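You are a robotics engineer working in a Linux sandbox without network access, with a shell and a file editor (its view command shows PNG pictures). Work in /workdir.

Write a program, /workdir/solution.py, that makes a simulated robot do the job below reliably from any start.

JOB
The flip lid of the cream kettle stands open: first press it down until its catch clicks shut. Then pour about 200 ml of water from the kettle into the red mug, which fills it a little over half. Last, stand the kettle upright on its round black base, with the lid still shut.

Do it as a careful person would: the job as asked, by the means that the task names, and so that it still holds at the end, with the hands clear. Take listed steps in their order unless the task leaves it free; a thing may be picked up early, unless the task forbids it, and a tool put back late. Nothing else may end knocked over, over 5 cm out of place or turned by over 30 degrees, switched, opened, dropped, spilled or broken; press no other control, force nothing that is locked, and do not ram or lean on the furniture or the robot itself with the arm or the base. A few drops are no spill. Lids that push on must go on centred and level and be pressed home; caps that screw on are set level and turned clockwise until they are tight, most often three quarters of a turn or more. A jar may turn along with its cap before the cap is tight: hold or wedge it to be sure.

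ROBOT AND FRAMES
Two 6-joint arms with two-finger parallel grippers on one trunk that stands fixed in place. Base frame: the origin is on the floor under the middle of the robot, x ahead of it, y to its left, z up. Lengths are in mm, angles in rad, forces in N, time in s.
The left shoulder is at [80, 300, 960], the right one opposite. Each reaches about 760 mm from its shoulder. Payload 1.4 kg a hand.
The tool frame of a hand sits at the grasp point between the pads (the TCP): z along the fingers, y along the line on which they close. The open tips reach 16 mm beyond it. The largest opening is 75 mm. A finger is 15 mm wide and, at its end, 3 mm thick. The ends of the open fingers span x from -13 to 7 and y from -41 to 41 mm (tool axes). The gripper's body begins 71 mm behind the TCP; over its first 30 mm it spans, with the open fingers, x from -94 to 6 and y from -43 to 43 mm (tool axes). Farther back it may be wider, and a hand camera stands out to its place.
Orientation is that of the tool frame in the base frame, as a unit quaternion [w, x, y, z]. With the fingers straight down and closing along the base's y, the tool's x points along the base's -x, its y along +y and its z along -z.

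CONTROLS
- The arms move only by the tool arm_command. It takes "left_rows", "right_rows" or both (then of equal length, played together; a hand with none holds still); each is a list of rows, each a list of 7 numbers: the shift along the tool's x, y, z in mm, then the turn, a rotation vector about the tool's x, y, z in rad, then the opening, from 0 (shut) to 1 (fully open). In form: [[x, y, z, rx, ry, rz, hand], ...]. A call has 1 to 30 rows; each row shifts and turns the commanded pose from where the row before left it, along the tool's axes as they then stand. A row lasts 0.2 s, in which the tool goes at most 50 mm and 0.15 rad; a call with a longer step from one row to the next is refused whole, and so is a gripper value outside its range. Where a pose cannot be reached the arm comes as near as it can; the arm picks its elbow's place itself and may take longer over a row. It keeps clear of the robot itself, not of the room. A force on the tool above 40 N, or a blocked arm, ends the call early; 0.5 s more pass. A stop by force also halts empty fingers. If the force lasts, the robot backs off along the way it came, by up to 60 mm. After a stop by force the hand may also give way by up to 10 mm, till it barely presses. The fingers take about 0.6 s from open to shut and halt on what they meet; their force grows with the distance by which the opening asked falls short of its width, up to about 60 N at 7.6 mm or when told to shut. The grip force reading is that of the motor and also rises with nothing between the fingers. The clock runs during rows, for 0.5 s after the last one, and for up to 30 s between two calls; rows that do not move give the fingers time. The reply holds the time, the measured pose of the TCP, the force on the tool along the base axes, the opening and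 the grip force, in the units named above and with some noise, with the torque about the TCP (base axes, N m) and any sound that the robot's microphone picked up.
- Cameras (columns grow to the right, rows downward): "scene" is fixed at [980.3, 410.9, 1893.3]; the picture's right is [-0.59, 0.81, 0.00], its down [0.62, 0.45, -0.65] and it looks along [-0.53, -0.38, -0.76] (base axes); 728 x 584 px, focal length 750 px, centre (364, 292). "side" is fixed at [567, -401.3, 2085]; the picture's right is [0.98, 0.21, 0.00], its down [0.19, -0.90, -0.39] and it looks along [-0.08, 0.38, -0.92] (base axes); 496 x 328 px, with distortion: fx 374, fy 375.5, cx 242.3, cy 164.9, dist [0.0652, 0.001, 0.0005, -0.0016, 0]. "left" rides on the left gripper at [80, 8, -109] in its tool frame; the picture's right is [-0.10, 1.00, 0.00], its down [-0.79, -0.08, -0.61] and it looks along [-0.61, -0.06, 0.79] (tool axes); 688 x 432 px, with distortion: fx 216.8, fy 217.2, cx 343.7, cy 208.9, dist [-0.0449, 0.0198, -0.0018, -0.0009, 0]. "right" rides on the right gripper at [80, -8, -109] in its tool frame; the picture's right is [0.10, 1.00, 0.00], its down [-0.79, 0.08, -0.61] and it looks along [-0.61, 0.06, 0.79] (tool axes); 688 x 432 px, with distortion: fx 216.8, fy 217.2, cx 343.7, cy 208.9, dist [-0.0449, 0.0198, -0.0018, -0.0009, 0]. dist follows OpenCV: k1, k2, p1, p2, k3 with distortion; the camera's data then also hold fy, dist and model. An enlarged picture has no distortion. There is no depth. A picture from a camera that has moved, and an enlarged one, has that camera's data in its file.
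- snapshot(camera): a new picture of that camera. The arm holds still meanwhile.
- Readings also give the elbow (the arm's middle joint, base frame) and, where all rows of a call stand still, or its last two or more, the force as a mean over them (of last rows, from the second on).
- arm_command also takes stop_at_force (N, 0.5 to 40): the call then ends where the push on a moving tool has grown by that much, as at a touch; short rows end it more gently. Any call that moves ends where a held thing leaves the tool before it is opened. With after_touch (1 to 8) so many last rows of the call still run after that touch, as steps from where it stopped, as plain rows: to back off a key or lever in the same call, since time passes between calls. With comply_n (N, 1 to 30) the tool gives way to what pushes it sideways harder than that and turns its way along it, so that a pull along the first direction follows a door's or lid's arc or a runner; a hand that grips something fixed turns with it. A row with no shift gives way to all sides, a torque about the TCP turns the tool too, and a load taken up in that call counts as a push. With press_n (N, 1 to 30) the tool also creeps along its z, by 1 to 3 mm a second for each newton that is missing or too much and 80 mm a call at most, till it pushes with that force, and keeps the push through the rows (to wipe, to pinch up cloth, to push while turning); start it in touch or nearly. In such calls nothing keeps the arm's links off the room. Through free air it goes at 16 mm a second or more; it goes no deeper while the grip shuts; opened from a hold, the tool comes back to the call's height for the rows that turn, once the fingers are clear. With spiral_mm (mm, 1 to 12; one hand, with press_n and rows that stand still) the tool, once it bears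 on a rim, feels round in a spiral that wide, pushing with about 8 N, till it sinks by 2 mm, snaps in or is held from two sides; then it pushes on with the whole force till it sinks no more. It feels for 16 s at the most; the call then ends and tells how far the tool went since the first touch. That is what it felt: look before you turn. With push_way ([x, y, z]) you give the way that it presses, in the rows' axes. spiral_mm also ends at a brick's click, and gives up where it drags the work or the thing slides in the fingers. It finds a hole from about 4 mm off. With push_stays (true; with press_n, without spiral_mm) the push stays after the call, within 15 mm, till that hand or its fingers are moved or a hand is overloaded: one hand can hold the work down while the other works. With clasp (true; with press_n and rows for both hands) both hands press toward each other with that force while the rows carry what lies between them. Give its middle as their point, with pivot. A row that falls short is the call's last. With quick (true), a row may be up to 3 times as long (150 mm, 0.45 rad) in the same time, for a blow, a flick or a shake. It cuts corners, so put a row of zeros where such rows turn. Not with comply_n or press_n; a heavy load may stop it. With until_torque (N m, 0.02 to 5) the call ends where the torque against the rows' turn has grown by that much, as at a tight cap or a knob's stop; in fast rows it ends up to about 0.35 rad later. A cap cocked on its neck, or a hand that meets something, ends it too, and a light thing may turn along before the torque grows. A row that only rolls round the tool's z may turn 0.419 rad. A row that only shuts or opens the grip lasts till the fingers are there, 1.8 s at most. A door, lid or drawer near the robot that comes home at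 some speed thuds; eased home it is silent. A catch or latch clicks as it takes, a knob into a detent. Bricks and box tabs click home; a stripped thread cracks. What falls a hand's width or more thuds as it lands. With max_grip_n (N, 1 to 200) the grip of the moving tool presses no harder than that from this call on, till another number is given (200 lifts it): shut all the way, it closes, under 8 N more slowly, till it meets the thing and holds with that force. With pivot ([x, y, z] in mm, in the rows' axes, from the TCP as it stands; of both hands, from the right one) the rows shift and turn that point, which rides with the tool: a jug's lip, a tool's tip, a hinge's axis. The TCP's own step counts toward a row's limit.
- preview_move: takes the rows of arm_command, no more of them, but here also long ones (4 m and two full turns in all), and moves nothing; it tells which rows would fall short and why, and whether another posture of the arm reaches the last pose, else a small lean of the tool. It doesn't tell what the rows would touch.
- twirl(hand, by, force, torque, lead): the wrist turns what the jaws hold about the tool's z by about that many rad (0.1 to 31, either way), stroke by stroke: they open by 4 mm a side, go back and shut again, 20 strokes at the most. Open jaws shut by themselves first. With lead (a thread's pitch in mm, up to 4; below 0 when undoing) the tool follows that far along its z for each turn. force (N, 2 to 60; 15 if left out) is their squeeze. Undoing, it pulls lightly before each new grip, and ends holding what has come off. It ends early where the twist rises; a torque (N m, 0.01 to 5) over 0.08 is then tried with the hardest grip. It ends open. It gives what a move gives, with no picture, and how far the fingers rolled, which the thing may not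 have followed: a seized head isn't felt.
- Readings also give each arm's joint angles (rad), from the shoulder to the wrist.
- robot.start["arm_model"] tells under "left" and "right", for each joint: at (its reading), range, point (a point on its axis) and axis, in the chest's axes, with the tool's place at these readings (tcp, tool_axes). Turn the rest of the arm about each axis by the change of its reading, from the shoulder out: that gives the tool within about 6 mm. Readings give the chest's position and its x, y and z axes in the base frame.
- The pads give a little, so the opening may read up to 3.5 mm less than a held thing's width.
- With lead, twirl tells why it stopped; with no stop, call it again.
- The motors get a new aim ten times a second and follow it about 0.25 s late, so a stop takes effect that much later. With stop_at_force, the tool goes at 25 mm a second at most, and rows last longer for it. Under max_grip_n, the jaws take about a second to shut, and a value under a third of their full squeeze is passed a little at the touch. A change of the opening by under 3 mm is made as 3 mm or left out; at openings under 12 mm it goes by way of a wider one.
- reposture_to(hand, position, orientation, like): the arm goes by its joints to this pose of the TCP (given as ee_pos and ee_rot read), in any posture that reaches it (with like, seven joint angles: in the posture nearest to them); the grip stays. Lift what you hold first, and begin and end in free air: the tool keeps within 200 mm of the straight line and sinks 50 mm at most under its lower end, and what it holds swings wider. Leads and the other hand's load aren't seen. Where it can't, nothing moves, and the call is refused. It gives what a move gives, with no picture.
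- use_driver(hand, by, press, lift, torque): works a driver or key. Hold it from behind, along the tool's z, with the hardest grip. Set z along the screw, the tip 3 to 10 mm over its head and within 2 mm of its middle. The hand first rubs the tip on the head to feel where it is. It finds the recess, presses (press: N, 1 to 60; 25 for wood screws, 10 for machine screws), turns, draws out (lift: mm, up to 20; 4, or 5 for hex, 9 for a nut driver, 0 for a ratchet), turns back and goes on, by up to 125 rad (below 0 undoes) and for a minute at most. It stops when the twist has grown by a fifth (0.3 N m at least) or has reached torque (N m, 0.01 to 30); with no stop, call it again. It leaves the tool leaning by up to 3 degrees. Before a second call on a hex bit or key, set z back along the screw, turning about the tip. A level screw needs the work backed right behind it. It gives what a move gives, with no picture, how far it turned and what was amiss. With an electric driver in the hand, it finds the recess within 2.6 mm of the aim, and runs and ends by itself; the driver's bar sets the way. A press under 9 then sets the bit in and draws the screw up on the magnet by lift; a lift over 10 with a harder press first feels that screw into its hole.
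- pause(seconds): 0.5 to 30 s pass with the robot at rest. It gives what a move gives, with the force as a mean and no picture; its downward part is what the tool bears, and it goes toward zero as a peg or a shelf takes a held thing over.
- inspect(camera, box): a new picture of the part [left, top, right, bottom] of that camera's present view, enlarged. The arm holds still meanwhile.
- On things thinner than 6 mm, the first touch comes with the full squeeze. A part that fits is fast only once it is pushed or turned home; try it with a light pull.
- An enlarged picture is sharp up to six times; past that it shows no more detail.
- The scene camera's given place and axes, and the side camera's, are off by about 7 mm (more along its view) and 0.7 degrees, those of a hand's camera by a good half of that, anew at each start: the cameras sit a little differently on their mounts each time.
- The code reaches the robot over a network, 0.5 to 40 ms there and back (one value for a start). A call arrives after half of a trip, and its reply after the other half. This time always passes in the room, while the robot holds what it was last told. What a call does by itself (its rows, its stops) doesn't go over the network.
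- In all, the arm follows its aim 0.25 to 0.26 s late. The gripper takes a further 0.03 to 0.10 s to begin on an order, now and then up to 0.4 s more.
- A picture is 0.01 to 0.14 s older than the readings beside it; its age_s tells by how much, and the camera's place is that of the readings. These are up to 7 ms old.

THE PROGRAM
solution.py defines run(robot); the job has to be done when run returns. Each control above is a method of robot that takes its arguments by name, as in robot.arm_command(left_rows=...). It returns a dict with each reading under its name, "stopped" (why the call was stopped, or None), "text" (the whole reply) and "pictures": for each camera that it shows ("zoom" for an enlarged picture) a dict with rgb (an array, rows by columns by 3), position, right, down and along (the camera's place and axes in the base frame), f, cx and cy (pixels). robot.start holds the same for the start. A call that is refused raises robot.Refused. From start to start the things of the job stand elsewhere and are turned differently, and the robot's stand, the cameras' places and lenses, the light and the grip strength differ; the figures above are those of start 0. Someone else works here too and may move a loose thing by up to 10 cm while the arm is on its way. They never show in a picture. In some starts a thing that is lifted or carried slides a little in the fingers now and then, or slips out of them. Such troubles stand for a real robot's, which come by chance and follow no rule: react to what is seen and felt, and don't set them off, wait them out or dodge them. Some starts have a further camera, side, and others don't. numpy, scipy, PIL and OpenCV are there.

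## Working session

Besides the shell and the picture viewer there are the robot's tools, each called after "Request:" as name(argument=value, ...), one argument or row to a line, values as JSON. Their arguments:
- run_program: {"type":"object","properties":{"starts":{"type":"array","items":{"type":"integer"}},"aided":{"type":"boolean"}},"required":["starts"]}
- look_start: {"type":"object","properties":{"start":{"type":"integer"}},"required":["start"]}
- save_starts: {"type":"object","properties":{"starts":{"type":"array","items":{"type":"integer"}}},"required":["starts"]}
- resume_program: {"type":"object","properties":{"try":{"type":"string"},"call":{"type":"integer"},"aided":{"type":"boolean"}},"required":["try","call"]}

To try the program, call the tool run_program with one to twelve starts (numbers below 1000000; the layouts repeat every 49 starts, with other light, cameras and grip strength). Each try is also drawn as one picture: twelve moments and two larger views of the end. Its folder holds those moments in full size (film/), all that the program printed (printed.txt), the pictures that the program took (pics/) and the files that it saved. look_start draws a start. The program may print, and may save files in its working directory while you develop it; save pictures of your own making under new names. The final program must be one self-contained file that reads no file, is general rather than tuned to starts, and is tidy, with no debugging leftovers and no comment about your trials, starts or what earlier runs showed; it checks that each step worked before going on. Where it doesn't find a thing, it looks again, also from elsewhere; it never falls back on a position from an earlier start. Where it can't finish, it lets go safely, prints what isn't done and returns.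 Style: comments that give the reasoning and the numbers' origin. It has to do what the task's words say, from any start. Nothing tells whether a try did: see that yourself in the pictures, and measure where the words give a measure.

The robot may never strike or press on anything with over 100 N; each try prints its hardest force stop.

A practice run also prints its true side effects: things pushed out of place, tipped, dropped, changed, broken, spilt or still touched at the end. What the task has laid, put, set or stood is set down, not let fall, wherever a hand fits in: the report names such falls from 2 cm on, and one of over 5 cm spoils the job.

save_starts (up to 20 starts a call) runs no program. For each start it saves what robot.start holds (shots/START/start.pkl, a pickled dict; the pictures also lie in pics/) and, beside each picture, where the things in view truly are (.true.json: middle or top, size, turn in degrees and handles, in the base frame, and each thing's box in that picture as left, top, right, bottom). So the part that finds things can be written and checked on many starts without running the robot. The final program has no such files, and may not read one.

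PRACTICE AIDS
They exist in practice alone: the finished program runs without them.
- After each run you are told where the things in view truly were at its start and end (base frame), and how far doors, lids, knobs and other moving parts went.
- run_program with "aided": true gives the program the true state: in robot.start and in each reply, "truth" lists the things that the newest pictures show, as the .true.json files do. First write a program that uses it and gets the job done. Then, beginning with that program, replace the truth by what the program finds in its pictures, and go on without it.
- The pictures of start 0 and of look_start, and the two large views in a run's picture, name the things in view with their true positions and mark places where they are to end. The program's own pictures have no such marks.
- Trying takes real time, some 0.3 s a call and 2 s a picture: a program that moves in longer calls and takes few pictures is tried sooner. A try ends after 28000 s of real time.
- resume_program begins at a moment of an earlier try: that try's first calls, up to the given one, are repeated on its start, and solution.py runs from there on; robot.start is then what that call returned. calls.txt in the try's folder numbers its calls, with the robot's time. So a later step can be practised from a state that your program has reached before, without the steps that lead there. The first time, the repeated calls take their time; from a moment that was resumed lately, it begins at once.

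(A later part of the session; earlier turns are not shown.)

```bash
cd /workdir && cat src/h_job.py
```

```text
# ---------------------------------------------------------------- the job
# The wrists are too soft to hold the kettle out in front of the fingers. So the handle's bar is
# taken from the side, with one finger through the loop: the kettle then hangs beside the wrist,
# and rolling the hand pours. A "hold" is a hand and the side (+1 left) that the kettle is on.

HOLDS = [(hand, side) for hand in HUB for side in (1, -1)]
GAPE = 0.7  # 52 mm: the inner finger just passes between bar and body
FULL_WEIGHT = 12.5  # N, with water
MASS_CENTRE = np.array([4, 0, 76, 1.0])
WANTED, ENOUGH = 200.0, 186.0  # ml; topping up adds 15 ml at the least
YAWS = np.arange(72) * 5 * DEG


def on_handle(side, depth=17.0):
    """The tool in the kettle's frame. The bar leans in by 2.7 degrees. An 11 degree pitch keeps
    the camera 14 mm off the bench; at a depth of 17 mm the finger meets the top of the loop."""
    return pose(ry(-2.7 * DEG) @ aim(side * 90 * DEG, 11 * DEG), BAR) @ shift(0, 0, depth)


def on_knob(kettle, heading):
    return pose(aim(heading, 7 * DEG), apply(kettle, KNOB)) @ shift(2, 0, 4)


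def pouring(mug, yaw, tilt, higher=0.0):
    """The kettle with its lip over the mug, 6 mm short of the middle as the stream runs forward.

    Under 74 degrees the belly would meet the mug's handle, so the lip is held higher there."""
    height = MUG_HEIGHT + 28 + 2 * max(0, 74 - tilt / DEG) + higher
    return pose(rz(yaw) @ ry(-tilt), mug[:3, 3] + rz(yaw) @ [6, 0, height]) @ shift(*-LIP)


class Job:
    def __init__(self, robot):
        self.robot, self.world = robot, World(robot.start)
        self.arms = Arms(robot, self.world)
        self.hold = None  # while the handle is gripped
        self.grip = None  # then the tool's pose in the kettle's frame
        self.aloft = False
        self.water = self.reading = 0.0  # ml known to be in the mug, and those last read
        self.tilt, self.bias = 0.0, np.zeros(3)  # the pour's last tilt and its aim's correction
        self.hull = kettle_shape(0)[0].mean(1)[::9]

    # ------------------------------------------------------------ looking

    def snapshot(self, camera):
        return View(self.arms.hear(self.robot.snapshot(camera=camera))["pictures"][camera])

    def study(self, camera, view, names, known=(), everywhere=False):
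        """The things that a picture shows. One that isn't in its place any more is searched for."""
        world, seen = self.world, set()
        for name in names:
            held = name == "kettle" and self.hold
            found = name in world.at and world.see(camera, view, name)
            dbg.see(camera, name, found, world)  #D
            if found is False and name in world.at and not held:
                found = world.refit(camera, view, name)
                dbg("refit", found) if dbg.calls else 0  #D
            if name not in known and (found is False or everywhere and not found):
                found = (world.search_hand(camera, view, self.hold[0], self.grip) if held
                         else world.search(camera, view, name, everywhere))
                dbg("searched", camera, name, found, world.at[name][:2, 3].round() if found else "") if dbg.calls else 0  #D
            if found:
                seen.add(name)
        return seen

    def look(self, *hands, names=THINGS, known=frozenset(), everywhere=False):
        """Look with a fixed camera, which tells whether something was moved, and then with the
        hands named, which tell where they are. Gives the things seen by the last camera."""
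        seen = last = set()
        for camera in (*FIXED, *hands):
            if camera in self.world.place and (camera in HUB or seen != set(names)):
                view = self.snapshot(camera)
                last = self.study(camera, view, names, seen | known, everywhere)
                seen = seen | last
                if camera == "scene" and len(last) == len(THINGS):
                    self.world.see_bench(camera, view)
        self.seen = seen | known
        if self.hold and "kettle" in self.seen:
            self.grip = inverse(self.world.at["kettle"]) @ self.world.tool(self.hold[0])
        return last

    def find_things(self):
        for camera in (*FIXED, *HUB):
            if camera in self.world.first:
                view = self.world.first[camera]
                if camera in HUB:
                    self.world.see_fingers(camera, view)
                self.study(camera, view, THINGS, set(self.world.at))
        for hand in HUB:
            self.park(hand)
        self.find(THINGS)
        self.home = self.world.at["kettle"]
        dbg.state("found", self)  #D

    def find(self, names):
        """See these things afresh, if need be with the free hands from high above the bench.

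        An arm that holds the kettle may hide one of them till it has moved on."""
        self.look()
        missing = sorted(set(names) - self.seen)
        for swing, hand in product((0.6, 0.1, 1.0), HUB):
            if missing and not (self.hold and self.hold[0] == hand):
                inward = -swing * np.sign(HUB[hand][1])
                self.arms.go(hand, np.array([inward, -0.2, 0.75, 1.25, 0, 0]))
                self.look(hand, names=missing, everywhere=True)
                missing = sorted(set(missing) - self.seen)
                self.park(hand)
        if missing and not self.hold:
            raise Setback("can't see the " + " or the ".join(missing))

    def park(self, hand):
        """Draw an arm back, swung outward if it would hide a thing from the scene camera."""
        eye = self.world.place["scene"][:3, 3]
        sights = [np.linspace(eye, at[:3, 3] + 60 * UP, 40) for at in self.world.at.values()]
        options = PARKED + np.outer([0, 0.5, 1.0, -0.4], [np.sign(HUB[hand][1]), 0, 0, 0, 0, 0])
        apart = [balls_gap(np.vstack([eye, *sights]), np.column_stack(arm_balls(hand, q, 1))).min()
                 for q in options]
        if not self.arms.go(hand, options[np.minimum(apart, 70).argmax()]):
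            raise Setback(f"the {hand} arm can't draw back")

    def approach(self, hand, aimed, opening):
        """Travel to the tool pose aimed() and look from there; False if the kettle was moved."""
        before, q = self.world.at["kettle"], self.arms.reach(hand, aimed())
        if slack(q) < 0 or not self.arms.go(hand, q, opening):
            return False
        seen = self.look(hand)
        dbg.state("approach %s" % sorted(seen), self)  #D
        return seen and "kettle" in self.seen and self.unmoved(before)

    def unmoved(self, before, name="kettle"):
        step = step_between(before, self.world.at[name])
        return norm(step[:3]) < 15 and (norm(step[3:]) < 8 * DEG or name != "kettle")

    def touched(self):
        self.world.stand("kettle", self.world.at["kettle"], 8)

    # ------------------------------------------------------------ the lid

    def lid_path(self, hand, rotation, behind):
        """Tool poses that take the shut fingers round the hinge and down onto the knob.

        They start behind the lid where the hand can get there. Otherwise they are laid on its
        top edge, 104 mm from the hinge, and draw it along. From 40 degrees it falls by itself."""
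        first = 120 if behind else 88
        arc = [(first, 175), (first, 135)] + [(angle, 88) for angle in np.linspace(first, 25, 7)]
        points = [HINGE + r * np.array([-np.cos(a * DEG), 0, np.sin(a * DEG)]) for a, r in arc]
        tools = np.array([pose(rotation, p) @ shift(0, 0, 4)
                          for p in apply(self.world.at["kettle"], points)])
        tools[0] = tools[0] @ shift(0, 0, -50)
        return tools

    def lid_plans(self):
        kettle, plans = self.world.at["kettle"], []
        for hand, heading, pitch, roll in product(HUB, range(-100, 101, 10), (0, 12, 24, 36),
                                                  (-90, -60, 60, 90)):
            rotation = aim(heading * DEG, pitch * DEG, roll * DEG)
            behind = np.cos(heading * DEG - yaw_of(kettle)) < 0.35
            q = self.arms.reach(hand, self.lid_path(hand, rotation, behind))
            if slack(q).min() < 0.08:
                continue
            centres, radii, _ = self.arms.gaps(hand, q, 0)
            local = apply(inverse(kettle), centres)
            before = kettle_gap(local[:3 if behind else 2], self.world.lid) - radii
            during = (kettle_gap(local[2:]) - radii)[:, 2:]
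            during[:, :len(FINGER)] += 15  # these are meant to come down on the lid
            room = min(self.arms.room(hand, q, 0, ("mug", "base")).min(), before.min(), during.min())
            if room > 4:
                camera = inverse(self.arms.tool(hand, q[0]) @ camera_mount(hand)) @ kettle
                merit = min(slack(q).min(), 0.4) + min(room, 20) / 60 - abs(pitch - 12) / 150
                merit += 0.3 * behind + min(in_picture(apply(camera, self.hull)).mean(), 0.4)
                plans.append((merit, hand, rotation, behind))
        return [plan[1:] for plan in sorted(plans, key=lambda plan: -plan[0])]

    def sweep_lid(self, hand, rotation, behind):
        arms = self.arms
        if not self.approach(hand, lambda: self.lid_path(hand, rotation, behind)[0], 0):
            return
        path = self.lid_path(hand, rotation, behind)
        if arms.glide(hand, path[1:2]) and arms.settle(hand, path[1], 4):
            if arms.glide(hand, path[2:], 0.3):
                # The wrist is a spring of about 0.17 N a millimetre: aiming deeper presses harder.
                for depth in (20, 35, 48):
                    arms.glide(hand, [raised(path[-1], -depth)], 0.3)
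                    arms.pause(0.5)
                    if arms.clicked:
                        break
            arms.glide(hand, [raised(path[-1], 45) @ shift(0, 0, -30)])
        self.touched()

    def shut_lid(self):
        world, tried = self.world, 0
        while world.lid:
            plans = self.lid_plans()
            if not plans:
                self.take(HOLDS)
                self.set_down_for(self.pouring_holds())
                plans = self.lid_plans()
            if not plans or tried > 3:
                raise Setback("the lid doesn't click shut")
            hand, rotation, behind = plans[min(len(plans) - 1, 3 * tried)]
            dbg("lid plan", len(plans), hand, behind, rotation[:, 2].round(2), rotation[:, 0].round(2))  #D
            self.sweep_lid(hand, rotation, behind)
            dbg.state("swept click=%s" % self.arms.clicked, self)  #D
            if self.arms.clicked:
                world.set_lid(0.0)
                self.check_lid()
            if world.lid:
                self.park(hand)
                self.find(["kettle"])
            tried += 1

    def check_lid(self):
        view = self.snapshot("scene")
        self.study("scene", view, ["kettle"])
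        if self.world.lid_stands("scene", view):
            self.world.set_lid(LID_OPEN)
        dbg("lid edges", *self.world.last)  #D

    # ------------------------------------------------------------ turning the kettle where it stands

    def kettle_room(self, kettles, names=("mug", "base")):
        """For poses of the kettle: its distance from the other things."""
        points = self.hull @ np.swapaxes(kettles[..., :3, :3], -1, -2) + kettles[..., None, :3, 3]
        return np.min([self.world.gap(name, points).min(-1) for name in names], 0)

    def spin_plan(self, worth):
        """The turn by the knob that ends best, given the worth of each of YAWS."""
        kettle, best = self.world.at["kettle"], None
        for way in (1, -1):
            turns = way * YAWS[:28]
            spins = np.array([pose(rz(a), kettle[:3, 3]) @ shift(*-kettle[:3, 3]) for a in turns])
            free = self.kettle_room(spins @ kettle)
            free = free > min(6, free[0] - 1)
            gain = np.interp(yaw_of(kettle) + turns, YAWS, worth, period=2 * np.pi)
            for hand, heading in product(HUB, np.arange(-120, 121, 5) * DEG):
                tools = spins @ on_knob(kettle, heading)
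                q = self.arms.reach(hand, np.array([tools, raised(tools, 25) @ shift(0, 0, -60)]))
                ease = slack(q).min(0)
                if ease[0] < 0.06:
                    continue
                centres, radii, _ = self.arms.gaps(hand, q[:, 0], 0.8)
                near = (kettle_gap(apply(inverse(kettle), centres)) - radii)[:, FINGERS.stop:]
                clear = (self.arms.room(hand, q[0], 0.8, ("mug", "base")) > 12) & (near.min() > 8)
                ease = np.minimum.accumulate(np.where(clear & free, ease, 0))
                merit = np.where(ease > 0.06, gain - np.abs(turns) / 15 + np.minimum(ease, 0.25), -9)
                if gain[merit.argmax()] > gain[0] + 0.1 and (best is None or merit.max() > best[0]):
                    best = merit.max(), hand, heading, turns[merit.argmax()]
        return best and best[1:]

    def spin(self, hand, heading, angle):
        """Pinch the shut lid's knob and turn the kettle about its own axis."""
        arms, world = self.arms, self.world

        def outside():
            return raised(on_knob(world.at["kettle"], heading), 25) @ shift(0, 0, -60)

        self.park_other(hand)
        if not (self.approach(hand, outside, 0.8) and arms.settle(hand, outside(), 4)):
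            return
        kettle, tool = world.at["kettle"], on_knob(world.at["kettle"], heading)
        if arms.glide(hand, [raised(tool, 10) @ shift(0, 0, -15), tool]) and arms.settle(hand, tool):
            self.look(hand, names=["kettle"])
            if self.unmoved(kettle):
                kettle, tool = world.at["kettle"], on_knob(world.at["kettle"], heading)
                arms.settle(hand, tool)
                arms.grip(hand, 0)
                dbg.state("pinch w %.1f" % world.width[hand], self)  #D
                if 15 < world.width[hand] < 28:  # the knob is 23 mm wide
                    pinch = inverse(kettle) @ tool
                    kettles = [kettle @ pose(rz(a)) for a in np.linspace(0, angle, 12)]
                    arms.glide(hand, [k @ pinch for k in kettles], 0.45)
                    world.at["kettle"] = world.tool(hand) @ inverse(pinch)
                    self.touched()
        arms.grip(hand, 0.8)
        arms.glide(hand, [raised(world.tool(hand), 25) @ shift(0, 0, -60)])
        self.look(hand)
        dbg.state("spun", self)  #D

    def park_other(self, hand):
        if norm((self.world.joints[OTHER[hand]] - PARKED)[1:]) > 0.2:
            self.park(OTHER[hand])

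    # ------------------------------------------------------------ taking hold and letting go

    def loaded(self, hand, kettles, grip):
        """The joints that hold the kettle in these poses, and the commands that get them there."""
        q = self.arms.reach(hand, kettles @ grip)
        return q, q - sag(hand, q, (kettles @ MASS_CENTRE)[..., :3], FULL_WEIGHT - self.water / 100)

    def hold_merits(self, hold, kettles, names=("mug", "base")):
< truncated lines 293-427 >
...each(hand, goal @ self.grip)]
            rows = timed(hand, [arms.command[hand], *path], slow)[1][-1]
            if rows < MOST_ROWS:
                return path, np.array(slow) * max(rows / (MOST_ROWS - 0.1), 0.5)
        return None

    def follow(self, doubt, names=THINGS):
        """After a move with the kettle: expect it where the hand has taken it, and look."""
        world, hand = self.world, self.hold[0]
        world.loosen(hand + " play", np.array([0.3, 1, 1, 1, 0.8, 0.8]) * doubt * 0.08 * DEG)
        world.ride(hand, self.grip)
        if world.width[hand] < 15:
            raise Setback("the kettle has slipped out of the fingers")
        view = self.snapshot(hand)
        self.look(names=names, known=self.study(hand, view, ["kettle"]))
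        self.seen |= self.study(hand, view, names[1:], THINGS)
        turned = norm(step_between(on_handle(self.hold[1]), self.grip)[3:])
        if "kettle" not in self.seen or self.aloft and (self.slid() > 22 or turned > 18 * DEG):
            dbg.state("slid %.0f" % self.slid(), self)  #D
            raise Setback("the kettle has slid in the fingers")

    def carry(self, goals, land):
        """Take the kettle to the first of these poses that there is a way to."""
        hand = self.hold[0]
        for goal in goals:
            plan = self.carry_plan(goal, land)
            if plan:
                break
        else:
            raise Setback("there is no way to carry the kettle")
        done = self.arms.play(hand, *plan)
        self.aloft = not land
        self.arms.pause(0.5)
        dbg.load("carried", self, goal)  #D
        self.follow(10)
        dbg.state("carried", self, goal)  #D
        if not done:
            raise Setback("the arm stopped with the kettle")
        return goal

    def set_down_for(self, wanted):
        """Stand the kettle on a bare spot where one of the wanted holds can take it, and let go."""
        spots = CELLS[::2, ::2].reshape(-1, 3)
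        spots = spots[self.world.litter_near(spots, 80) == 0]
        spots = np.vstack([spots[np.abs(spots[:, 1]) < 220], self.home[:3, 3]])
        kettles = np.array([standing(x, y, yaw) for x, y, _ in spots for yaw in YAWS[::2]])
        kettles = kettles[slack(self.arms.reach(self.hold[0], kettles @ self.grip)) > 0.1]
        kettles = kettles[self.kettle_room(kettles) > 25]
        own = self.hold_merits(self.hold, kettles)
        then = np.max([self.hold_merits(hold, kettles) for hold in wanted], 0)
        # Where the next hold can't take it at once, the knob is best reached near the robot.
        merits = np.minimum(own, 0.8) + np.clip(then, 0, 0.8) - norm(kettles[:, :2, 3] - (450, 0)) / 1000
        order = [i for i in np.argsort(-merits) if own[i] > 0.1]
        dbg("set down", len(spots), len(kettles), own[order[:1]].round(2), then[order[:1]].round(2))  #D
        self.park_other(self.hold[0])
        self.carry(kettles[order[:60:4]], True)
        self.let_go()

    # ------------------------------------------------------------ pouring

    def pouring_holds(self):
        return [("right", 1) if self.world.at["mug"][1, 3] < 0 else ("left", -1)]

    def pour_yaws(self):
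        """The ways to face the mug in which every tilt of the pour is a rest, best first."""
        yaws = np.arange(180) * 2 * DEG
        kettles = np.array([[pouring(self.world.at["mug"], yaw, tilt * DEG, higher) for yaw in yaws]
                            for tilt, higher in ((66, 25), (74, 0), (94, 0))])
        merits = self.rests(self.hold[0], kettles, self.grip).min(0)
        merits[self.kettle_room(kettles[0], ["base"]) < 30] = -1
        dbg("pour", merits.max().round(3), yaws[merits.argmax()] / DEG)  #D
        return [yaws[i] for i in np.argsort(-merits)[:4] if merits[i] > -0.03]

    def watcher(self, yaw, fixed):
        """A camera that will see the water past the kettle: a fixed one, or else the free hand's."""
        world, arms, (hand, _) = self.world, self.arms, self.hold
        free, mug = OTHER[hand], world.at["mug"]
        kettles = np.array([pouring(mug, yaw, tilt * DEG) for tilt in (76, 88)])
        joints = arms.reach(hand, kettles @ self.grip)

        def sight(eye, posture):
            """How many of the wall's 25 columns show at 140 and at 200 ml."""
            rows = np.searchsorted(DEPTHS * ML_PER_MM, [140, WANTED])
            wall, shown = (part[rows] for part in far_wall(mug, eye))
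            for kettle, q in zip(kettles, joints):
                then = world.supposing(kettle, {hand: q, free: posture})
                shown &= then.unhidden(eye, wall.reshape(-1, 3), "mug", 5).reshape(2, -1)
            return shown.sum(1).min()

        for camera in fixed:
            if camera in world.place and sight(world.place[camera][:3, 3], world.joints[free]) >= 10:
                return camera
        postures = arms.chance.uniform(LOW + 0.15, HIGH - 0.15, (150000, 6))
        postures[:, 0] = np.abs(postures[:, 0]) * -0.75 * np.sign(HUB[free][1])
        postures = postures[postures[:, 1:3].sum(1) < 2.8]
        cameras = arms.tool(free, postures) @ camera_mount(free)
        toward = apply(mug, 80 * UP) - cameras[:, :3, 3]
        steep = np.arcsin(-unit(toward)[:, 2]) / DEG
        local = np.einsum("kij,ki->kj", cameras[:, :3, :3], toward)
        good = np.flatnonzero((np.abs(steep - 48) < 12) & in_picture(local + [0, 70, 0])
                              & in_picture(local - [0, 70, 70]) & (norm(toward) < 650))
        good = good[arms.room(free, postures[good], 1) > 60]
        nearest = good[np.argsort(norm(toward[good]) + 60 * norm(postures[good, 4:]))[:30]]
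        sights = [min(sight(cameras[i, :3, 3], postures[i]), 18) for i in nearest]
        dbg("vantage", len(good), max(sights, default=0))  #D
        if max(sights, default=0) < 8 or not arms.go(free, postures[nearest[np.argmax(sights)]]):
            raise Setback("no camera can see into the mug")
        return free

    def mug_view(self, camera):
        """An enlarged picture of the mug."""
        whole, at = copy(self.world.first[camera]), self.world.given(camera)
        whole.eye, whole.axes = at[:3, 3], at[:3, :3].T
        middle = apply(self.world.onto(camera) @ self.world.at["mug"], 60 * UP)
        box = whole.project(middle) + np.array([[-85], [85]]) / whole.grain(middle)
        box = np.clip(box, [[0], [20]], whole.size - [[20], [0]]).astype(int)
        return View(self.robot.inspect(camera=camera, box=box.ravel().tolist())["pictures"]["zoom"])

    def gauge(self, camera):
        """The water in the mug, in ml; None if the mug has gone or the picture misleads."""
        world, view = self.world, self.mug_view(camera)
        if not world.see(camera, view, "mug"):
            dbg("no mug", camera, world.last)  #D
            return None
        wall, shown = far_wall(world.onto(camera) @ world.at["mug"], view.eye)
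        shown[::8] &= world.visible(camera, view, "mug")(wall[::8].reshape(-1, 3)).reshape(-1, 25)
        water = water_in(view, wall, shown & np.repeat(shown[::8], 8, 0))
        if self.water > 150 and water < self.water - 30:  # the water can't sink
            dbg("sunk", camera, water, self.water)  #D
            return None
        self.water = max(self.water, min(water, self.reading))  # what two pictures agree on
        self.reading = water
        return water

    def tip(self, yaw, tilt, pace):
        hand = self.hold[0]
        goal = shift(*self.bias) @ pouring(self.world.at["mug"], yaw, tilt)
        command = self.loaded(hand, goal, self.grip)[1]
        if np.isnan(command).any() or not self.arms.play(hand, [np.clip(command, LOW, HIGH)], pace):
            raise Setback("the arm stopped with the kettle over the mug")

    def dose(self, yaw, camera):
        """Tip the kettle a little farther whenever the flow dies down, till the mug holds enough.

        Each degree lets out about 20 ml, and takes some seconds over it."""
        world, tilt = self.world, 66 * DEG
        water = self.gauge(camera)
        if water is not None and water < WANTED - 4 and self.tilt > 70 * DEG:
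            tilt = self.tilt - 3 * DEG  # just short of where it flowed before
            self.tip(yaw, tilt, 0.2)
        # By 87 degrees even a low filling shows in the mug, and by 98 the kettle is empty.
        while water is not None and water < WANTED - 4 and tilt < (98 if water else 87) * DEG:
            tilt += np.clip((WANTED - water) / 35, 0.8, 2) * DEG
            self.tip(yaw, tilt, 0.15)
            self.tilt, readings = tilt, [water]
            for wait in range(16 if water or tilt > 73 * DEG else 2):
                self.arms.pause(0.5)
                water = self.gauge(camera)
                readings.append(water)
                if water is None:
                    return
                # Stopping the flow takes about half as long as from one reading to the next.
                coming = min(water - readings[-2], 20) / 2 if readings[-2] else 0
                if water + coming > WANTED + 1:
                    return
                if wait >= 2 and water - readings[-3] < 4 and (water or wait >= 3):
                    break
            self.follow(3, ["kettle"])
            miss = apply(pouring(world.at["mug"], yaw, tilt), LIP) - apply(world.at["kettle"], LIP)
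            self.bias = np.clip(self.bias + 0.5 * miss, -25, 25)
            dbg.state("pour %.1f %s" % (tilt / DEG, np.round(readings[1:]).astype(int)), self)  #D

    def pour_once(self, fixed):
        world = self.world
        if not self.hold:
            self.find(["mug"])
            self.take(self.pouring_holds())
        self.park_other(self.hold[0])
        self.find(["mug"])
        mug, self.bias = world.at["mug"], np.zeros(3)
        goals = [pouring(mug, yaw, 65 * DEG, 25) for yaw in self.pour_yaws()]
        yaw = yaw_of(self.carry(goals, False))
        camera = self.unmoved(mug, "mug") and self.watcher(yaw, fixed)
        if camera and "mug" in self.look(*{camera} & set(HUB)) and self.unmoved(mug, "mug"):
            try:
                self.dose(yaw, camera)
            finally:
                self.tip(yaw, 66 * DEG, 0.6)
            for _ in range(3):  # the water comes to rest
                self.arms.pause(0.5)
                self.gauge(camera)
            self.follow(5)
            dbg.state("poured %s %.0f %.0f" % (camera, self.water, self.reading), self)  #D
        self.park_other(self.hold[0])

    def pour(self):
        for fixed in [FIXED] * 3 + [()] * 2:  # if a fixed camera won't do, a hand's has to
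            if self.water < ENOUGH:
                self.pour_once(fixed)
        if self.water < ENOUGH:
            raise Setback(f"the mug holds only about {self.water:.0f} ml")

    # ------------------------------------------------------------ onto the base

    def seats(self, yaws):
        base = self.world.at["base"]
        return np.array([standing(*base[:2, 3], yaw, BENCH + SEAT) for yaw in yaws])

    def off_seat(self):
        """From the kettle's foot to its seat. The dish leaves it 5 mm of play."""
        return (self.seats([0])[0] - self.world.at["kettle"])[:3, 3]

    def seated(self, within):
        upright = self.world.at["kettle"][2, 2] > np.cos(2.5 * DEG)
        return upright and norm(self.off_seat()[:2]) < within and abs(self.off_seat()[2]) < 10

    def carry_to_base(self):
        seats = self.seats(YAWS)
        free = self.kettle_room(seats, ["mug"]) > 15
        merits = {hold: (free * self.hold_merits(hold, seats, ["mug"])) for hold in HOLDS}
        best = {hold: merits[hold].max() for hold in HOLDS}
        dbg("base", {k: round(v, 2) for k, v in best.items()})  #D
        if max(best.values()) <= 0:
            raise Setback("the base is out of reach")
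        wanted = [hold for hold in HOLDS if best[hold] >= min(0.7, 0.9 * max(best.values()))]
        if self.hold in wanted:
            self.park_other(self.hold[0])
            merit = merits[self.hold]
            self.carry([seats[i] for i in np.argsort(-merit)[:8] if merit[i] > 0], True)
        else:
            self.take(wanted)

    def put_on_base(self):
        bias = np.zeros(3)
        for _ in range(10):
            if not self.hold or norm(self.off_seat()) > 25:
                self.find(["base"])
            dbg("seat", self.off_seat().round(1))  #D
            if self.seated(4.5 if self.hold else 8):
                break
            if not self.hold or norm(self.off_seat()) > 25:
                self.carry_to_base()
            else:  # friction holds the arm off its aim: aim beyond by as much
                bias += 0.7 * self.off_seat() * [1, 1, 0]
                self.hop(shift(*bias) @ self.seats([yaw_of(self.world.at["kettle"])])[0])
        if self.hold:
            self.let_go()
        for hand in HUB:
            self.park(hand)
        self.find(["kettle"])
        dbg.state("end %s" % self.off_seat().round(1), self)  #D
        if not self.seated(8):
            raise Setback("the kettle doesn't stand in the dish of its base")

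    def hop(self, seat):
        hand, arms, now = self.hold[0], self.arms, self.world.at["kettle"]
        kettles = np.array([now, raised(now, 18), raised(seat, 22), raised(seat, -4)])
        path = self.loaded(hand, kettles, self.grip)[1]
        if slack(path).min() < -0.1:
            raise Setback("the base is out of reach")
        arms.play(hand, [*path, arms.reach(hand, seat @ self.grip)], [0.5, 0.2, 0.1, 0.12, 0.5])
        self.follow(5)
        dbg.state("hop", self, seat)  #D

    def finish(self):
        self.check_lid()
        if self.world.lid:
            raise Setback("the lid stands open again")

    def recover(self):
        """Get the kettle standing and the hands clear, whatever has happened."""
        if self.hold:
            hand = self.hold[0]
            self.arms.pause(0.5)
            if self.aloft and self.world.width[hand] > 15:
                self.set_down_for(HOLDS)
            else:
                self.let_go()
        self.aloft = False
        for hand in HUB:
            self.park(hand)


def run(robot):
    robot = dbg.wrap(robot)  #D
    job = Job(robot)
    dbg.job = job  #D
    steps = [("finding the things", job.find_things), ("shutting the lid", job.shut_lid),
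             ("pouring", job.pour), ("standing the kettle on its base", job.put_on_base),
             ("the last check", job.finish)]
    for _ in range(8):
        try:
            while steps:
                steps[0][1]()
                steps.pop(0)
            return print(f"Done: the mug holds about {job.water:.0f} ml.")
        except (Setback, robot.Refused) as reason:
            print(f"Trouble with {steps[0][0]}: {reason}")
            dbg("SETBACK", reason)  #D
        try:
            job.recover()
        except (Setback, robot.Refused) as reason:
            print(f"Trouble with getting clear: {reason}")
            dbg("SETBACK clear", reason)  #D
    print("Not done:", ", ".join(name for name, _ in steps))
```

```bash
cd /workdir && sed -n 288,432p src/h_job.py
```

```text
        """The joints that hold the kettle in these poses, and the commands that get them there."""
        q = self.arms.reach(hand, kettles @ grip)
        return q, q - sag(hand, q, (kettles @ MASS_CENTRE)[..., :3], FULL_WEIGHT - self.water / 100)

    def hold_merits(self, hold, kettles, names=("mug", "base")):
        """For poses of the kettle: above 0 where this hold can be taken and lifted, 1 at best."""
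        hand, side = hold
        q = self.arms.reach(hand, np.array([kettles @ on_handle(side, d) for d in (21, -45)]))
        lifted = self.loaded(hand, raised(kettles, 50), on_handle(side))
        merits = (slack(np.array([*q, *lifted])).min(0) - 0.04) / 0.25
        ok = merits > 0
        if ok.any():
            centres, radii, _ = self.arms.gaps(hand, q[:, ok], GAPE, ())
            gaps = np.min([self.world.gap(name, centres) for name in names], 0) - radii
            links = np.einsum("kji,hkbj->hkbi", kettles[ok, :3, :3],
                              centres[:, :, CAMERA + 1:] - kettles[ok, None, :3, 3])
            room = np.minimum(gaps.min((0, 2)), kettle_gap(links).min((0, 2)) - 45)
            litter = self.world.litter_near(centres[:, :, CAMERA], 30).max(0)
            merits[ok] = np.minimum(merits[ok], (room - 4) / 25).clip(None, 1) * (1 - 0.8 * litter ** 2)
        return merits

    def grasp(self, hold):
        (hand, side), arms, world = hold, self.arms, self.world

        def at_depth(depth, height=0):
            return raised(world.at["kettle"] @ on_handle(side, depth), height)

        self.park_other(hand)
        if not self.approach(hand, lambda: at_depth(-65, 30), GAPE):
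            return
        # The camera looks again just before the bar and once more with the bar between the fingers.
        for depth in (-35, 8):
            before = world.at["kettle"]
            there = arms.glide(hand, [at_depth(depth)]) and arms.settle(hand, at_depth(depth))
            if not (there and "kettle" in self.look(hand, names=["kettle"]) and self.unmoved(before)):
                return self.back_out(hand)
        arms.settle(hand, at_depth(8))
        lead = arms.command[hand] - world.joints[hand]
        arms.play(hand, [arms.reach(hand, at_depth(21)) + lead], 0.2)
        arms.grip(hand, 0)
        self.hold, self.grip = hold, inverse(world.at["kettle"]) @ world.tool(hand)
        self.touched()
        seen = "kettle" in self.look(hand, names=["kettle"])
        dbg.state("grasp w %.1f slid %.0f" % (world.width[hand], self.slid()), self)  #D
        if not (seen and 17 < world.width[hand] < 25 and self.slid() < 8):  # the bar is 21 mm thick
            self.let_go()

    def slid(self):
        """By how much (mm) the grip is shallower or higher than meant. That shortens the line of
        contact along the bar, and the kettle's weight then pries the fingers open."""
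        down, _, ahead = apply(inverse(self.grip), BAR)
        return down + 0.84 * (ahead + 17)

    def back_out(self, hand):
        tool = self.world.tool(hand)
        self.arms.glide(hand, [raised(tool, 4) @ shift(0, 0, -70), raised(tool, 30) @ shift(0, 0, -90)])

    def let_go(self):
        hand = self.hold[0]
        self.arms.play(hand, [self.world.joints[hand]], 0.3)  # so that the arm doesn't spring
        self.arms.grip(hand, GAPE)
        self.hold = None
        self.back_out(hand)
        self.world.loosen("kettle", [4, 4, 2, DEG, DEG, 3 * DEG])
        self.look(hand)
        dbg.state("let go", self)  #D

    def take(self, wanted):
        """Get the kettle into one of these holds, turning it or handing it over as needed."""
        for _ in range(10):
            if self.hold in wanted:
                return
            if self.hold:
                self.set_down_for(wanted)
                continue
            self.find(["kettle"])
            kettle = self.world.at["kettle"]
            now, hold = max((self.hold_merits(hold, kettle[None])[0], hold) for hold in wanted)
            plan = None
            if now < 0.45 and self.world.lid == 0:
                around = np.array([standing(*kettle[:2, 3], yaw) for yaw in YAWS])
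                merits = np.max([self.hold_merits(hold, around) for hold in wanted], 0)
                merits = np.min([np.roll(merits, i) for i in (-1, 0, 1)], 0).clip(0)  # turns lag
                if merits.max() > 0:
                    # A yaw that isn't good itself is worth more the nearer it is to a good one.
                    apart = np.abs(wrap(YAWS[:, None] - YAWS))
                    plan = self.spin_plan(np.where(merits > 0, merits - apart, -9).max(1))
            dbg("take", hold, "now %.2f" % now, plan and (plan[0], round(plan[1] / DEG), round(plan[2] / DEG)))  #D
            if plan:
                self.spin(*plan)
                continue
            if now <= 0:
                now, hold = max((self.hold_merits(hold, kettle[None])[0], hold) for hold in HOLDS)
            if now <= 0:
                break
            self.grasp(hold)
        raise Setback("can't get hold of the kettle's handle")

    # ------------------------------------------------------------ carrying
    # The robot takes an arm that ends a call over 0.2 rad from its command for blocked and lets
    # it sink. The kettle bends the wrist by more than that in most postures, so a carry is one
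    # call, and ends either set down or in a posture with a short lever.

    def rests(self, hand, kettles, grip):
        """For poses of the kettle: by how much (rad) a call may end there in the air."""
        q, command = self.loaded(hand, kettles, grip)
        bend = np.nan_to_num(np.abs(command - q).max(-1), nan=9)
        return np.minimum(np.minimum(slack(q), slack(command)) - 0.03, 3 * (0.175 - bend))

    def carry_plan(self, goal, land):
        """The commands of a carry and their paces, or None."""
        hand, arms, start = self.hold[0], self.arms, self.world.at["kettle"]
        ends = np.array([raised(start, 20 if self.aloft else 45), raised(goal, 40 if land else 15)])
        t = np.linspace(0, 1, 13)
        q = np.linspace(*arms.reach(hand, ends @ self.grip), len(t))
        if np.isnan(q).any():
            return None
        # Spare height is for a kettle that slides down. Nearer the shoulder the arm lifts higher.
        for spare, pull in product((30, 0), (0, 60, 120)):
            kettles = arms.tool(hand, q) @ inverse(self.grip)
            inward = unit((HUB[hand] - kettles[:, :3, 3]) * [1, 1, 0])
            kettles[:, :3, 3] += pull * np.sin(np.pi * t)[:, None] * inward
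            tries = np.array([raised(kettles, height) for height in range(0, 200, 10)])
            lowest = (tries[..., 2, :3] @ self.hull.T).min(-1) + tries[..., 2, 3]
            free = (self.kettle_room(raised(tries, -spare)) > 35) & (lowest > BENCH + 40)
            rise = 10.0 * free.argmax(0) + 999 * ~free.any(0)
            kettles[:, 2, 3] += (rise - 22 * np.abs(np.subtract.outer(t, t)) * 12).max(1)
            if land:
                kettles = np.concatenate([kettles, [raised(goal, 25), raised(goal, -4)]])
            else:
                kettles = np.concatenate([kettles, [goal]])
            joints, path = self.loaded(hand, kettles, self.grip)
            room = arms.room(hand, joints[1:len(t) - 1], 0.3, ("mug", "base")).min()
            if min(slack(joints).min(), slack(path).min()) < 0.01 or room < 5:
                continue
            slow = [0.7] + [1.0] * (len(t) - 1) + ([0.7, 0.25, 0.8] if land else [0.4])
            if not self.aloft:  # first take up the weight
                path, slow = [self.loaded(hand, start, self.grip)[1], *path], [0.8, *slow]
            if land:  # and give it to what the kettle stands on
                path = [*path, arms.reach(hand, goal @ self.grip)]
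            rows = timed(hand, [arms.command[hand], *path], slow)[1][-1]
            if rows < MOST_ROWS:
                return path, np.array(slow) * max(rows / (MOST_ROWS - 0.1), 0.5)
        return None
```

```bash
cd /workdir && cat src/f_world.py src/e_room.py
```

```text
# ---------------------------------------------------------------- what the robot believes

THINGS = ("kettle", "mug", "base")
FIXED = ("scene", "side")

# Standard deviations of what the robot doesn't know about itself. The cameras' follow from the
# robot's description (7 mm and 0.7 degrees in all, more along the view; a good half on a hand).
# Its 2 to 6 degrees at the fingers are split into a lasting offset and a play that changes with
# the posture.
ERRORS = {**{camera: [4, 4, 9] + [0.5 * DEG] * 3 for camera in FIXED},
          **{hand: [2.2, 2.2, 5] + [0.3 * DEG] * 3 for hand in HUB},
          **{hand + " offset": np.array([1.4, 1.5, 1.5, 2.2, 2.4, 3]) * DEG for hand in HUB},
          **{hand + " play": np.array([0.2, 0.3, 0.3, 0.4, 0.4, 0.5]) * DEG for hand in HUB}}
DROOP = np.array([0, -1.3, 1.1, 0.3, 0, 0]) * DEG  # the mean of the joints' offsets
BLOCK = {name: slice(6 * i, 6 * i + 6) for i, name in enumerate((*ERRORS, *THINGS))}
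CELLS = np.mgrid[240:901:10.0, -700:701:10.0, BENCH:BENCH + 1].T[0]  # the bench in 10 mm squares


class World:
    """A Kalman filter over the cameras' and the joints' errors and the poses of the things."""

    def __init__(self, start):
        self.x = np.zeros(6 * len(BLOCK))
        self.spread = np.diag(np.r_[np.ravel(list(ERRORS.values())), np.zeros(6 * len(THINGS))] ** 2)
        self.at, self.joints, self.width = {}, {}, {}
        self.read(start)
        self.first = {camera: View(picture) for camera, picture in start["pictures"].items()}
        # A fixed camera's place is kept in the base frame, a hand camera's in its tool frame.
        self.place = {camera: pose(view.axes.T, view.eye) for camera, view in self.first.items()}
        for hand in HUB:
            self.place[hand] = inverse(tool_at(hand, self.joints[hand])) @ self.place[hand]
            self.x[BLOCK[hand + " offset"]] = DROOP
        self.shapes = {"mug": mug_shape(), "base": base_shape()}
        self.set_lid(LID_OPEN)
        self.litter = np.full(CELLS.shape[:2], 0.5)  # 0 bare, 1 something lies there, 0.5 not seen

    def set_lid(self, angle):
        self.lid, self.shapes["kettle"] = angle, kettle_shape(angle)

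    def read(self, reply):
        for hand, sign in (("left", 1), ("right", -1)):
            a = reply[hand + "_joint angles"]
            q = np.array([-sign * a[0], a[1], a[3], a[4], sign * (a[5] - np.pi / 2), -sign * a[6]])
            # The play of one posture says less about another the farther they are apart.
            kept, play = np.exp(-norm(q - self.joints.get(hand, q)) / 1.5), BLOCK[hand + " play"]
            self.x[play] *= kept
            self.spread[play] *= kept
            self.spread[:, play] *= kept
            self.loosen(hand + " play", np.sqrt(1 - kept ** 2) * ERRORS[hand + " play"])
            self.joints[hand], self.width[hand] = q, reply[hand + "_grip_width"]

    def loosen(self, name, deviations):
        self.spread[BLOCK[name], BLOCK[name]] += np.diag(np.square(deviations))

    def stand(self, name, at, doubt=25.0):
        """Take it that a thing stands about there: upright, unless it is perched on the base."""
        apart = norm((at - self.at["base"])[:2, 3]) if name == "kettle" and "base" in self.at else 999
        self.at[name] = standing(*at[:2, 3], yaw_of(at), BENCH + SEAT * (apart < 150))
        self.spread[BLOCK[name]] = self.spread[:, BLOCK[name]] = 0
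        rise, turning = 8 if 8 < apart < 150 else 1, doubt * (name != "base")
        self.loosen(name, [doubt, doubt, rise, *np.array([rise, rise, turning]) * 0.3 * DEG])

    def supposing(self, kettle, joints):
        """The world with the kettle and some arms elsewhere."""
        other = copy(self)
        other.at, other.joints = {**self.at, "kettle": kettle}, {**self.joints, **joints}
        return other

    def offset(self, hand, x=None):
        """True joint angles less the read ones."""
        x = self.x if x is None else x
        return x[BLOCK[hand + " offset"]] + x[BLOCK[hand + " play"]]

    def tool(self, hand, x=None):
        return tool_at(hand, self.joints[hand] + self.offset(hand, x))

    def balls(self, hand):
        return arm_balls(hand, self.joints[hand] + self.offset(hand), self.width[hand] / 75)

    def camera(self, name, x):
        """Where a camera truly is."""
        error = x[BLOCK[name]]
        place = self.place[name] @ pose(turn(error[3:]), error[:3])
        return self.tool(name, x) @ place if name in HUB else place

    def given(self, camera):
        """Where the robot says that a camera is."""
        mount = tool_at(camera, self.joints[camera]) if camera in HUB else np.eye(4)
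        return mount @ self.place[camera]

    def onto(self, camera, x=None):
        """The pose that takes a true place to where it appears in this camera's pictures."""
        return self.given(camera) @ inverse(self.camera(camera, self.x if x is None else x))

    def slopes(self, posed):
        """How a pose that is a function of the state changes with each part of it."""
        now, slopes = posed(self.x), np.zeros((6, len(self.x)))
        for i in np.flatnonzero(np.diag(self.spread)):
            x = self.x.copy()
            x[i] += 1e-4
            slopes[:, i] = step_between(now, posed(x)) / 1e-4
        return slopes

    def ride(self, hand, grip, doubt=1.2):
        """The held kettle has gone along with the hand's camera, and shares its errors."""
        self.at["kettle"] = self.tool(hand) @ inverse(grip)
        seen = inverse(self.camera(hand, self.x)) @ self.at["kettle"]
        rows = np.eye(len(self.x))
        rows[BLOCK["kettle"]] = self.slopes(lambda x: self.camera(hand, x) @ seen)
        self.spread = rows @ self.spread @ rows.T
        self.loosen("kettle", np.repeat([doubt, doubt * 0.5 * DEG], 3))

    def unhidden(self, eye, points, name, margin=2):
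        """Which points of a thing neither an arm nor another thing hides from the eye."""
        back = unit(eye - points)
        free = np.ones(len(points), bool)
        for hand in HUB:
            centres, radii = self.balls(hand)
            if norm(centres[CAMERA] - eye) < 40:  # its own camera: only the gripper is in front
                centres, radii = centres[:CAMERA - 2], radii[:CAMERA - 2]
            to = centres - points[:, None]
            along = np.clip((to * back[:, None]).sum(2), 0, norm(eye - points)[:, None])
            free &= (norm(to - along[..., None] * back[:, None]) > radii + margin).all(1)
        reach = np.minimum(np.arange(5, 520, 12.0), norm(eye - points)[:, None])
        rays = points[:, None] + reach[..., None] * back[:, None]
        for other in {"kettle", "mug"} & set(self.at) - {name}:
            free &= self.gap(other, rays).min(1) > margin
        return free

    def visible(self, camera, view, name):
        back = inverse(self.onto(camera))
        return lambda points: self.unhidden(apply(back, view.eye), apply(back, points), name)

    def gap(self, name, points):
        local = apply(inverse(self.at[name]), points)
        if name == "kettle":
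            return kettle_gap(local, self.lid)
        return mug_gap(local) if name == "mug" else can_gap(local, 90, 25)

    def match(self, view, shape, appears, visible):
        """Fit a shape whose apparent pose is a function of the state.

        Gives what fit() tells of the outline, the surprise (chi squared) and the new state."""
        expected, slopes = appears(self.x), self.slopes(appears)
        # What no number of edge points averages out: 0.6 mm, 0.3 degrees, and along the view the
        # depth that a third of a pixel on the shape's size would feign.
        ahead, size = expected[:3, 3] - view.eye, np.ptp(shape[0], axis=(0, 1)).mean() / 2
        deep = ahead * np.hypot(0.3, view.grain(expected[:3, 3]) / 3) / size
        spread = slopes @ self.spread @ slopes.T + np.diag(np.repeat([0.6, 0.3 * DEG], 3) ** 2)
        spread[:3, :3] += np.outer(deep, deep)
        at, after, shown, quality = fit(view, shape, expected, spread, visible)
        step, gain = step_between(expected, at), self.spread @ slopes.T @ np.linalg.inv(spread)
        state = self.x + gain @ step, self.spread - gain @ (spread - after) @ gain.T
        return shown, quality, step @ np.linalg.solve(spread, step), state

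    def match_thing(self, camera, view, name):
        return self.match(view, self.shapes[name],
                          lambda x: self.onto(camera, x) @ nudged(self.at[name], x[BLOCK[name]]),
                          self.visible(camera, view, name))

    def adopt(self, state):
        self.x, self.spread = state[0], (state[1] + state[1].T) / 2
        for name in self.at:
            self.at[name] = nudged(self.at[name], self.x[BLOCK[name]])
            self.x[BLOCK[name]] = 0

    def see_fingers(self, hand, view):
        """The open fingers show how the camera sits on the hand."""
        back = inverse(tool_at(hand, self.joints[hand]))
        _, quality, surprise, state = self.match(
            view, fingers_shape(self.width[hand]), lambda x: self.onto(hand, x) @ self.tool(hand, x),
            lambda points: (apply(back, points)[:, [0, 2]] > -40).all(1))
        if quality > 0.55 and surprise < 20:
            self.adopt(state)

    def see(self, camera, view, name):
        """Whether a thing is where it is believed to be; None if this picture can't tell."""
        shown, quality, surprise, state = self.match_thing(camera, view, name)
        self.last = shown.sum(), quality, surprise  #D
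        if shown.sum() < 45:  # under 180 mm of outline
            return None
        if quality < 0.5 or surprise > 30:
            return False
        self.adopt(state)
        return True

    def best_guess(self, camera, view, name, guesses, suppose):
        """Fit a thing from each guess that suppose() takes up; False if none of them fits."""
        before, best = (dict(self.at), self.spread.copy()), None
        for guess in guesses:
            suppose(guess)
            shown, quality, _, state = self.match_thing(camera, view, name)
            merit, enough = quality ** 2 * shown.mean(), shown.mean() > 0.35 or shown.sum() > 100
            if enough and quality > 0.58 and (best is None or merit > best[0]):
                best = merit, self.at[name], state
        self.at, self.spread = before
        if best:
            self.at[name] = best[1]
            self.adopt(best[2])
        return best is not None

    def refit(self, camera, view, name):
        """Fit a standing thing afresh, in case it was nudged or an earlier fit misled."""
        return self.best_guess(camera, view, name, [self.at[name]], lambda at: self.stand(name, at, 12))

    def search(self, camera, view, name, everywhere):
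        """Look for a standing thing round its last place, or all over the bench."""
        middles = list(product((425, 715), (-435, -145, 145, 435)))
        if name in self.at and not everywhere:
            middles = [self.at[name][:2, 3]]
        guesses = search_bench(view, self.shapes[name], self.visible(camera, view, name),
                               self.onto(camera), middles)
        return self.best_guess(camera, view, name, guesses, lambda at: self.stand(name, at))

    def search_hand(self, camera, view, hand, grip):
        """Look for a kettle that has slid in the fingers: down its bar, outward along the
        finger's sloping back, and round the bar."""
        outward = unit(grip[:3, 2] * [1, 1, 0])
        grips = [pose(rz(swing * DEG), BAR + slide * (UP - 0.45 * outward)) @ shift(*-BAR) @ grip
                 for slide in (0, 16, 32, 48) for swing in (0, -15, 15)]
        return self.best_guess(camera, view, "kettle", grips, lambda g: self.ride(hand, g, 6))

    def lid_stands(self, camera, view):
        """Whether the picture has edges where the open lid would stand out above the kettle."""
        at = self.onto(camera) @ self.at["kettle"]
        points, normals, signs = outline_at(view, kettle_shape(LID_OPEN), at, 4)
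        high = (apply(inverse(at), points)[:, 2] > 225) & self.visible(camera, view, "kettle")(points)
        offset, clear = nearest_edges(view, points, normals, signs, 6, 1.2)
        hits = ((clear > 0.6) & (np.abs(offset) < 2))[high & ~np.isnan(clear)]
        self.last = len(hits), hits.sum()  #D
        return hits.sum() > max(0.45 * len(hits), 15)

    def see_bench(self, camera, view):
        """Mark the squares whose colour isn't that of the bench round the things."""
        colour = view.sample(apply(self.onto(camera), CELLS))
        cells = CELLS.reshape(-1, 3)
        apart = np.min([self.gap(name, cells) for name in self.at], 0)
        shown = self.unhidden(view.eye, cells, None, 15) & (apart > 15)
        shown, apart = shown.reshape(self.litter.shape), apart.reshape(self.litter.shape)
        shown &= ~np.isnan(colour[..., 0])
        if (shown & (apart < 100)).any():
            change = colour - np.median(colour[shown & (apart < 100)], 0)
            odd = (change > [0.5, 0.12, 0.17]) | (change < [-0.8, -0.12, -0.17])  # shadows pass
            self.litter[shown] = odd.any(2)[shown]
        self.litter[self.gap("kettle", CELLS) < 10] = 0

    def litter_near(self, points, radius):
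        """The worst square within a radius of each point."""
        disc = cv2.getStructuringElement(cv2.MORPH_ELLIPSE, (2 * round(radius / 10) + 1,) * 2)
        worst = cv2.dilate(self.litter, disc)
        i = np.round((np.nan_to_num(points[..., :2]) - CELLS[0, 0, :2]) / 10).astype(int)
        i = i.clip(0, np.array(worst.shape[::-1]) - 1)
        return worst[i[..., 1], i[..., 0]]

# ---------------------------------------------------------------- clearances

def can_gap(points, radius, height):
    """Signed distance from an upright can that stands on the origin."""
    out = np.hypot(points[..., 0], points[..., 1]) - radius
    up = np.abs(points[..., 2] - height / 2) - height / 2
    return np.hypot(np.maximum(out, 0), np.maximum(up, 0)) + np.minimum(np.maximum(out, up), 0)


def balls_gap(points, balls):
    return (norm(points[..., None, :] - balls[:, :3]) - balls[:, 3]).min(-1)


# The kettle's handle, spout and switch, and its lid when shut, as balls in the kettle's frame.
KETTLE_BALLS = np.array([[90, 0, 41, 13], [113, 0, 52, 13], [123, 0, 72, 13], [125, 0, 92, 13],
                         [124, 0, 112, 13], [123, 0, 132, 13], [121, 0, 152, 13], [112, 0, 172, 13],
                         [88, 0, 181, 15], [-66, 0, 188, 13], [56, -97, 23, 18]], float)
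LID_BALLS = np.array([[-14.5, 0, 219, 13], [30, 0, 196, 26], [3, 36, 196, 24], [3, -36, 196, 24],
                      [-24, 20, 196, 20], [-24, -20, 196, 20]], float)


def kettle_gap(points, lid=0.0):
    body = can_gap(points, np.interp(points[..., 2], (28, 196), (79, 60)), 202)
    parts = LID_BALLS if lid else LID_BALLS[:1]
    parts = np.c_[apply(lid_pose(lid), parts[:, :3]), parts[:, 3]]
    return np.minimum(body, balls_gap(points, np.vstack([KETTLE_BALLS, parts])))


def mug_gap(points):
    return np.minimum(can_gap(points, 40, MUG_HEIGHT), balls_gap(points, np.array([[50, 0, 57, 29.0]])))
```

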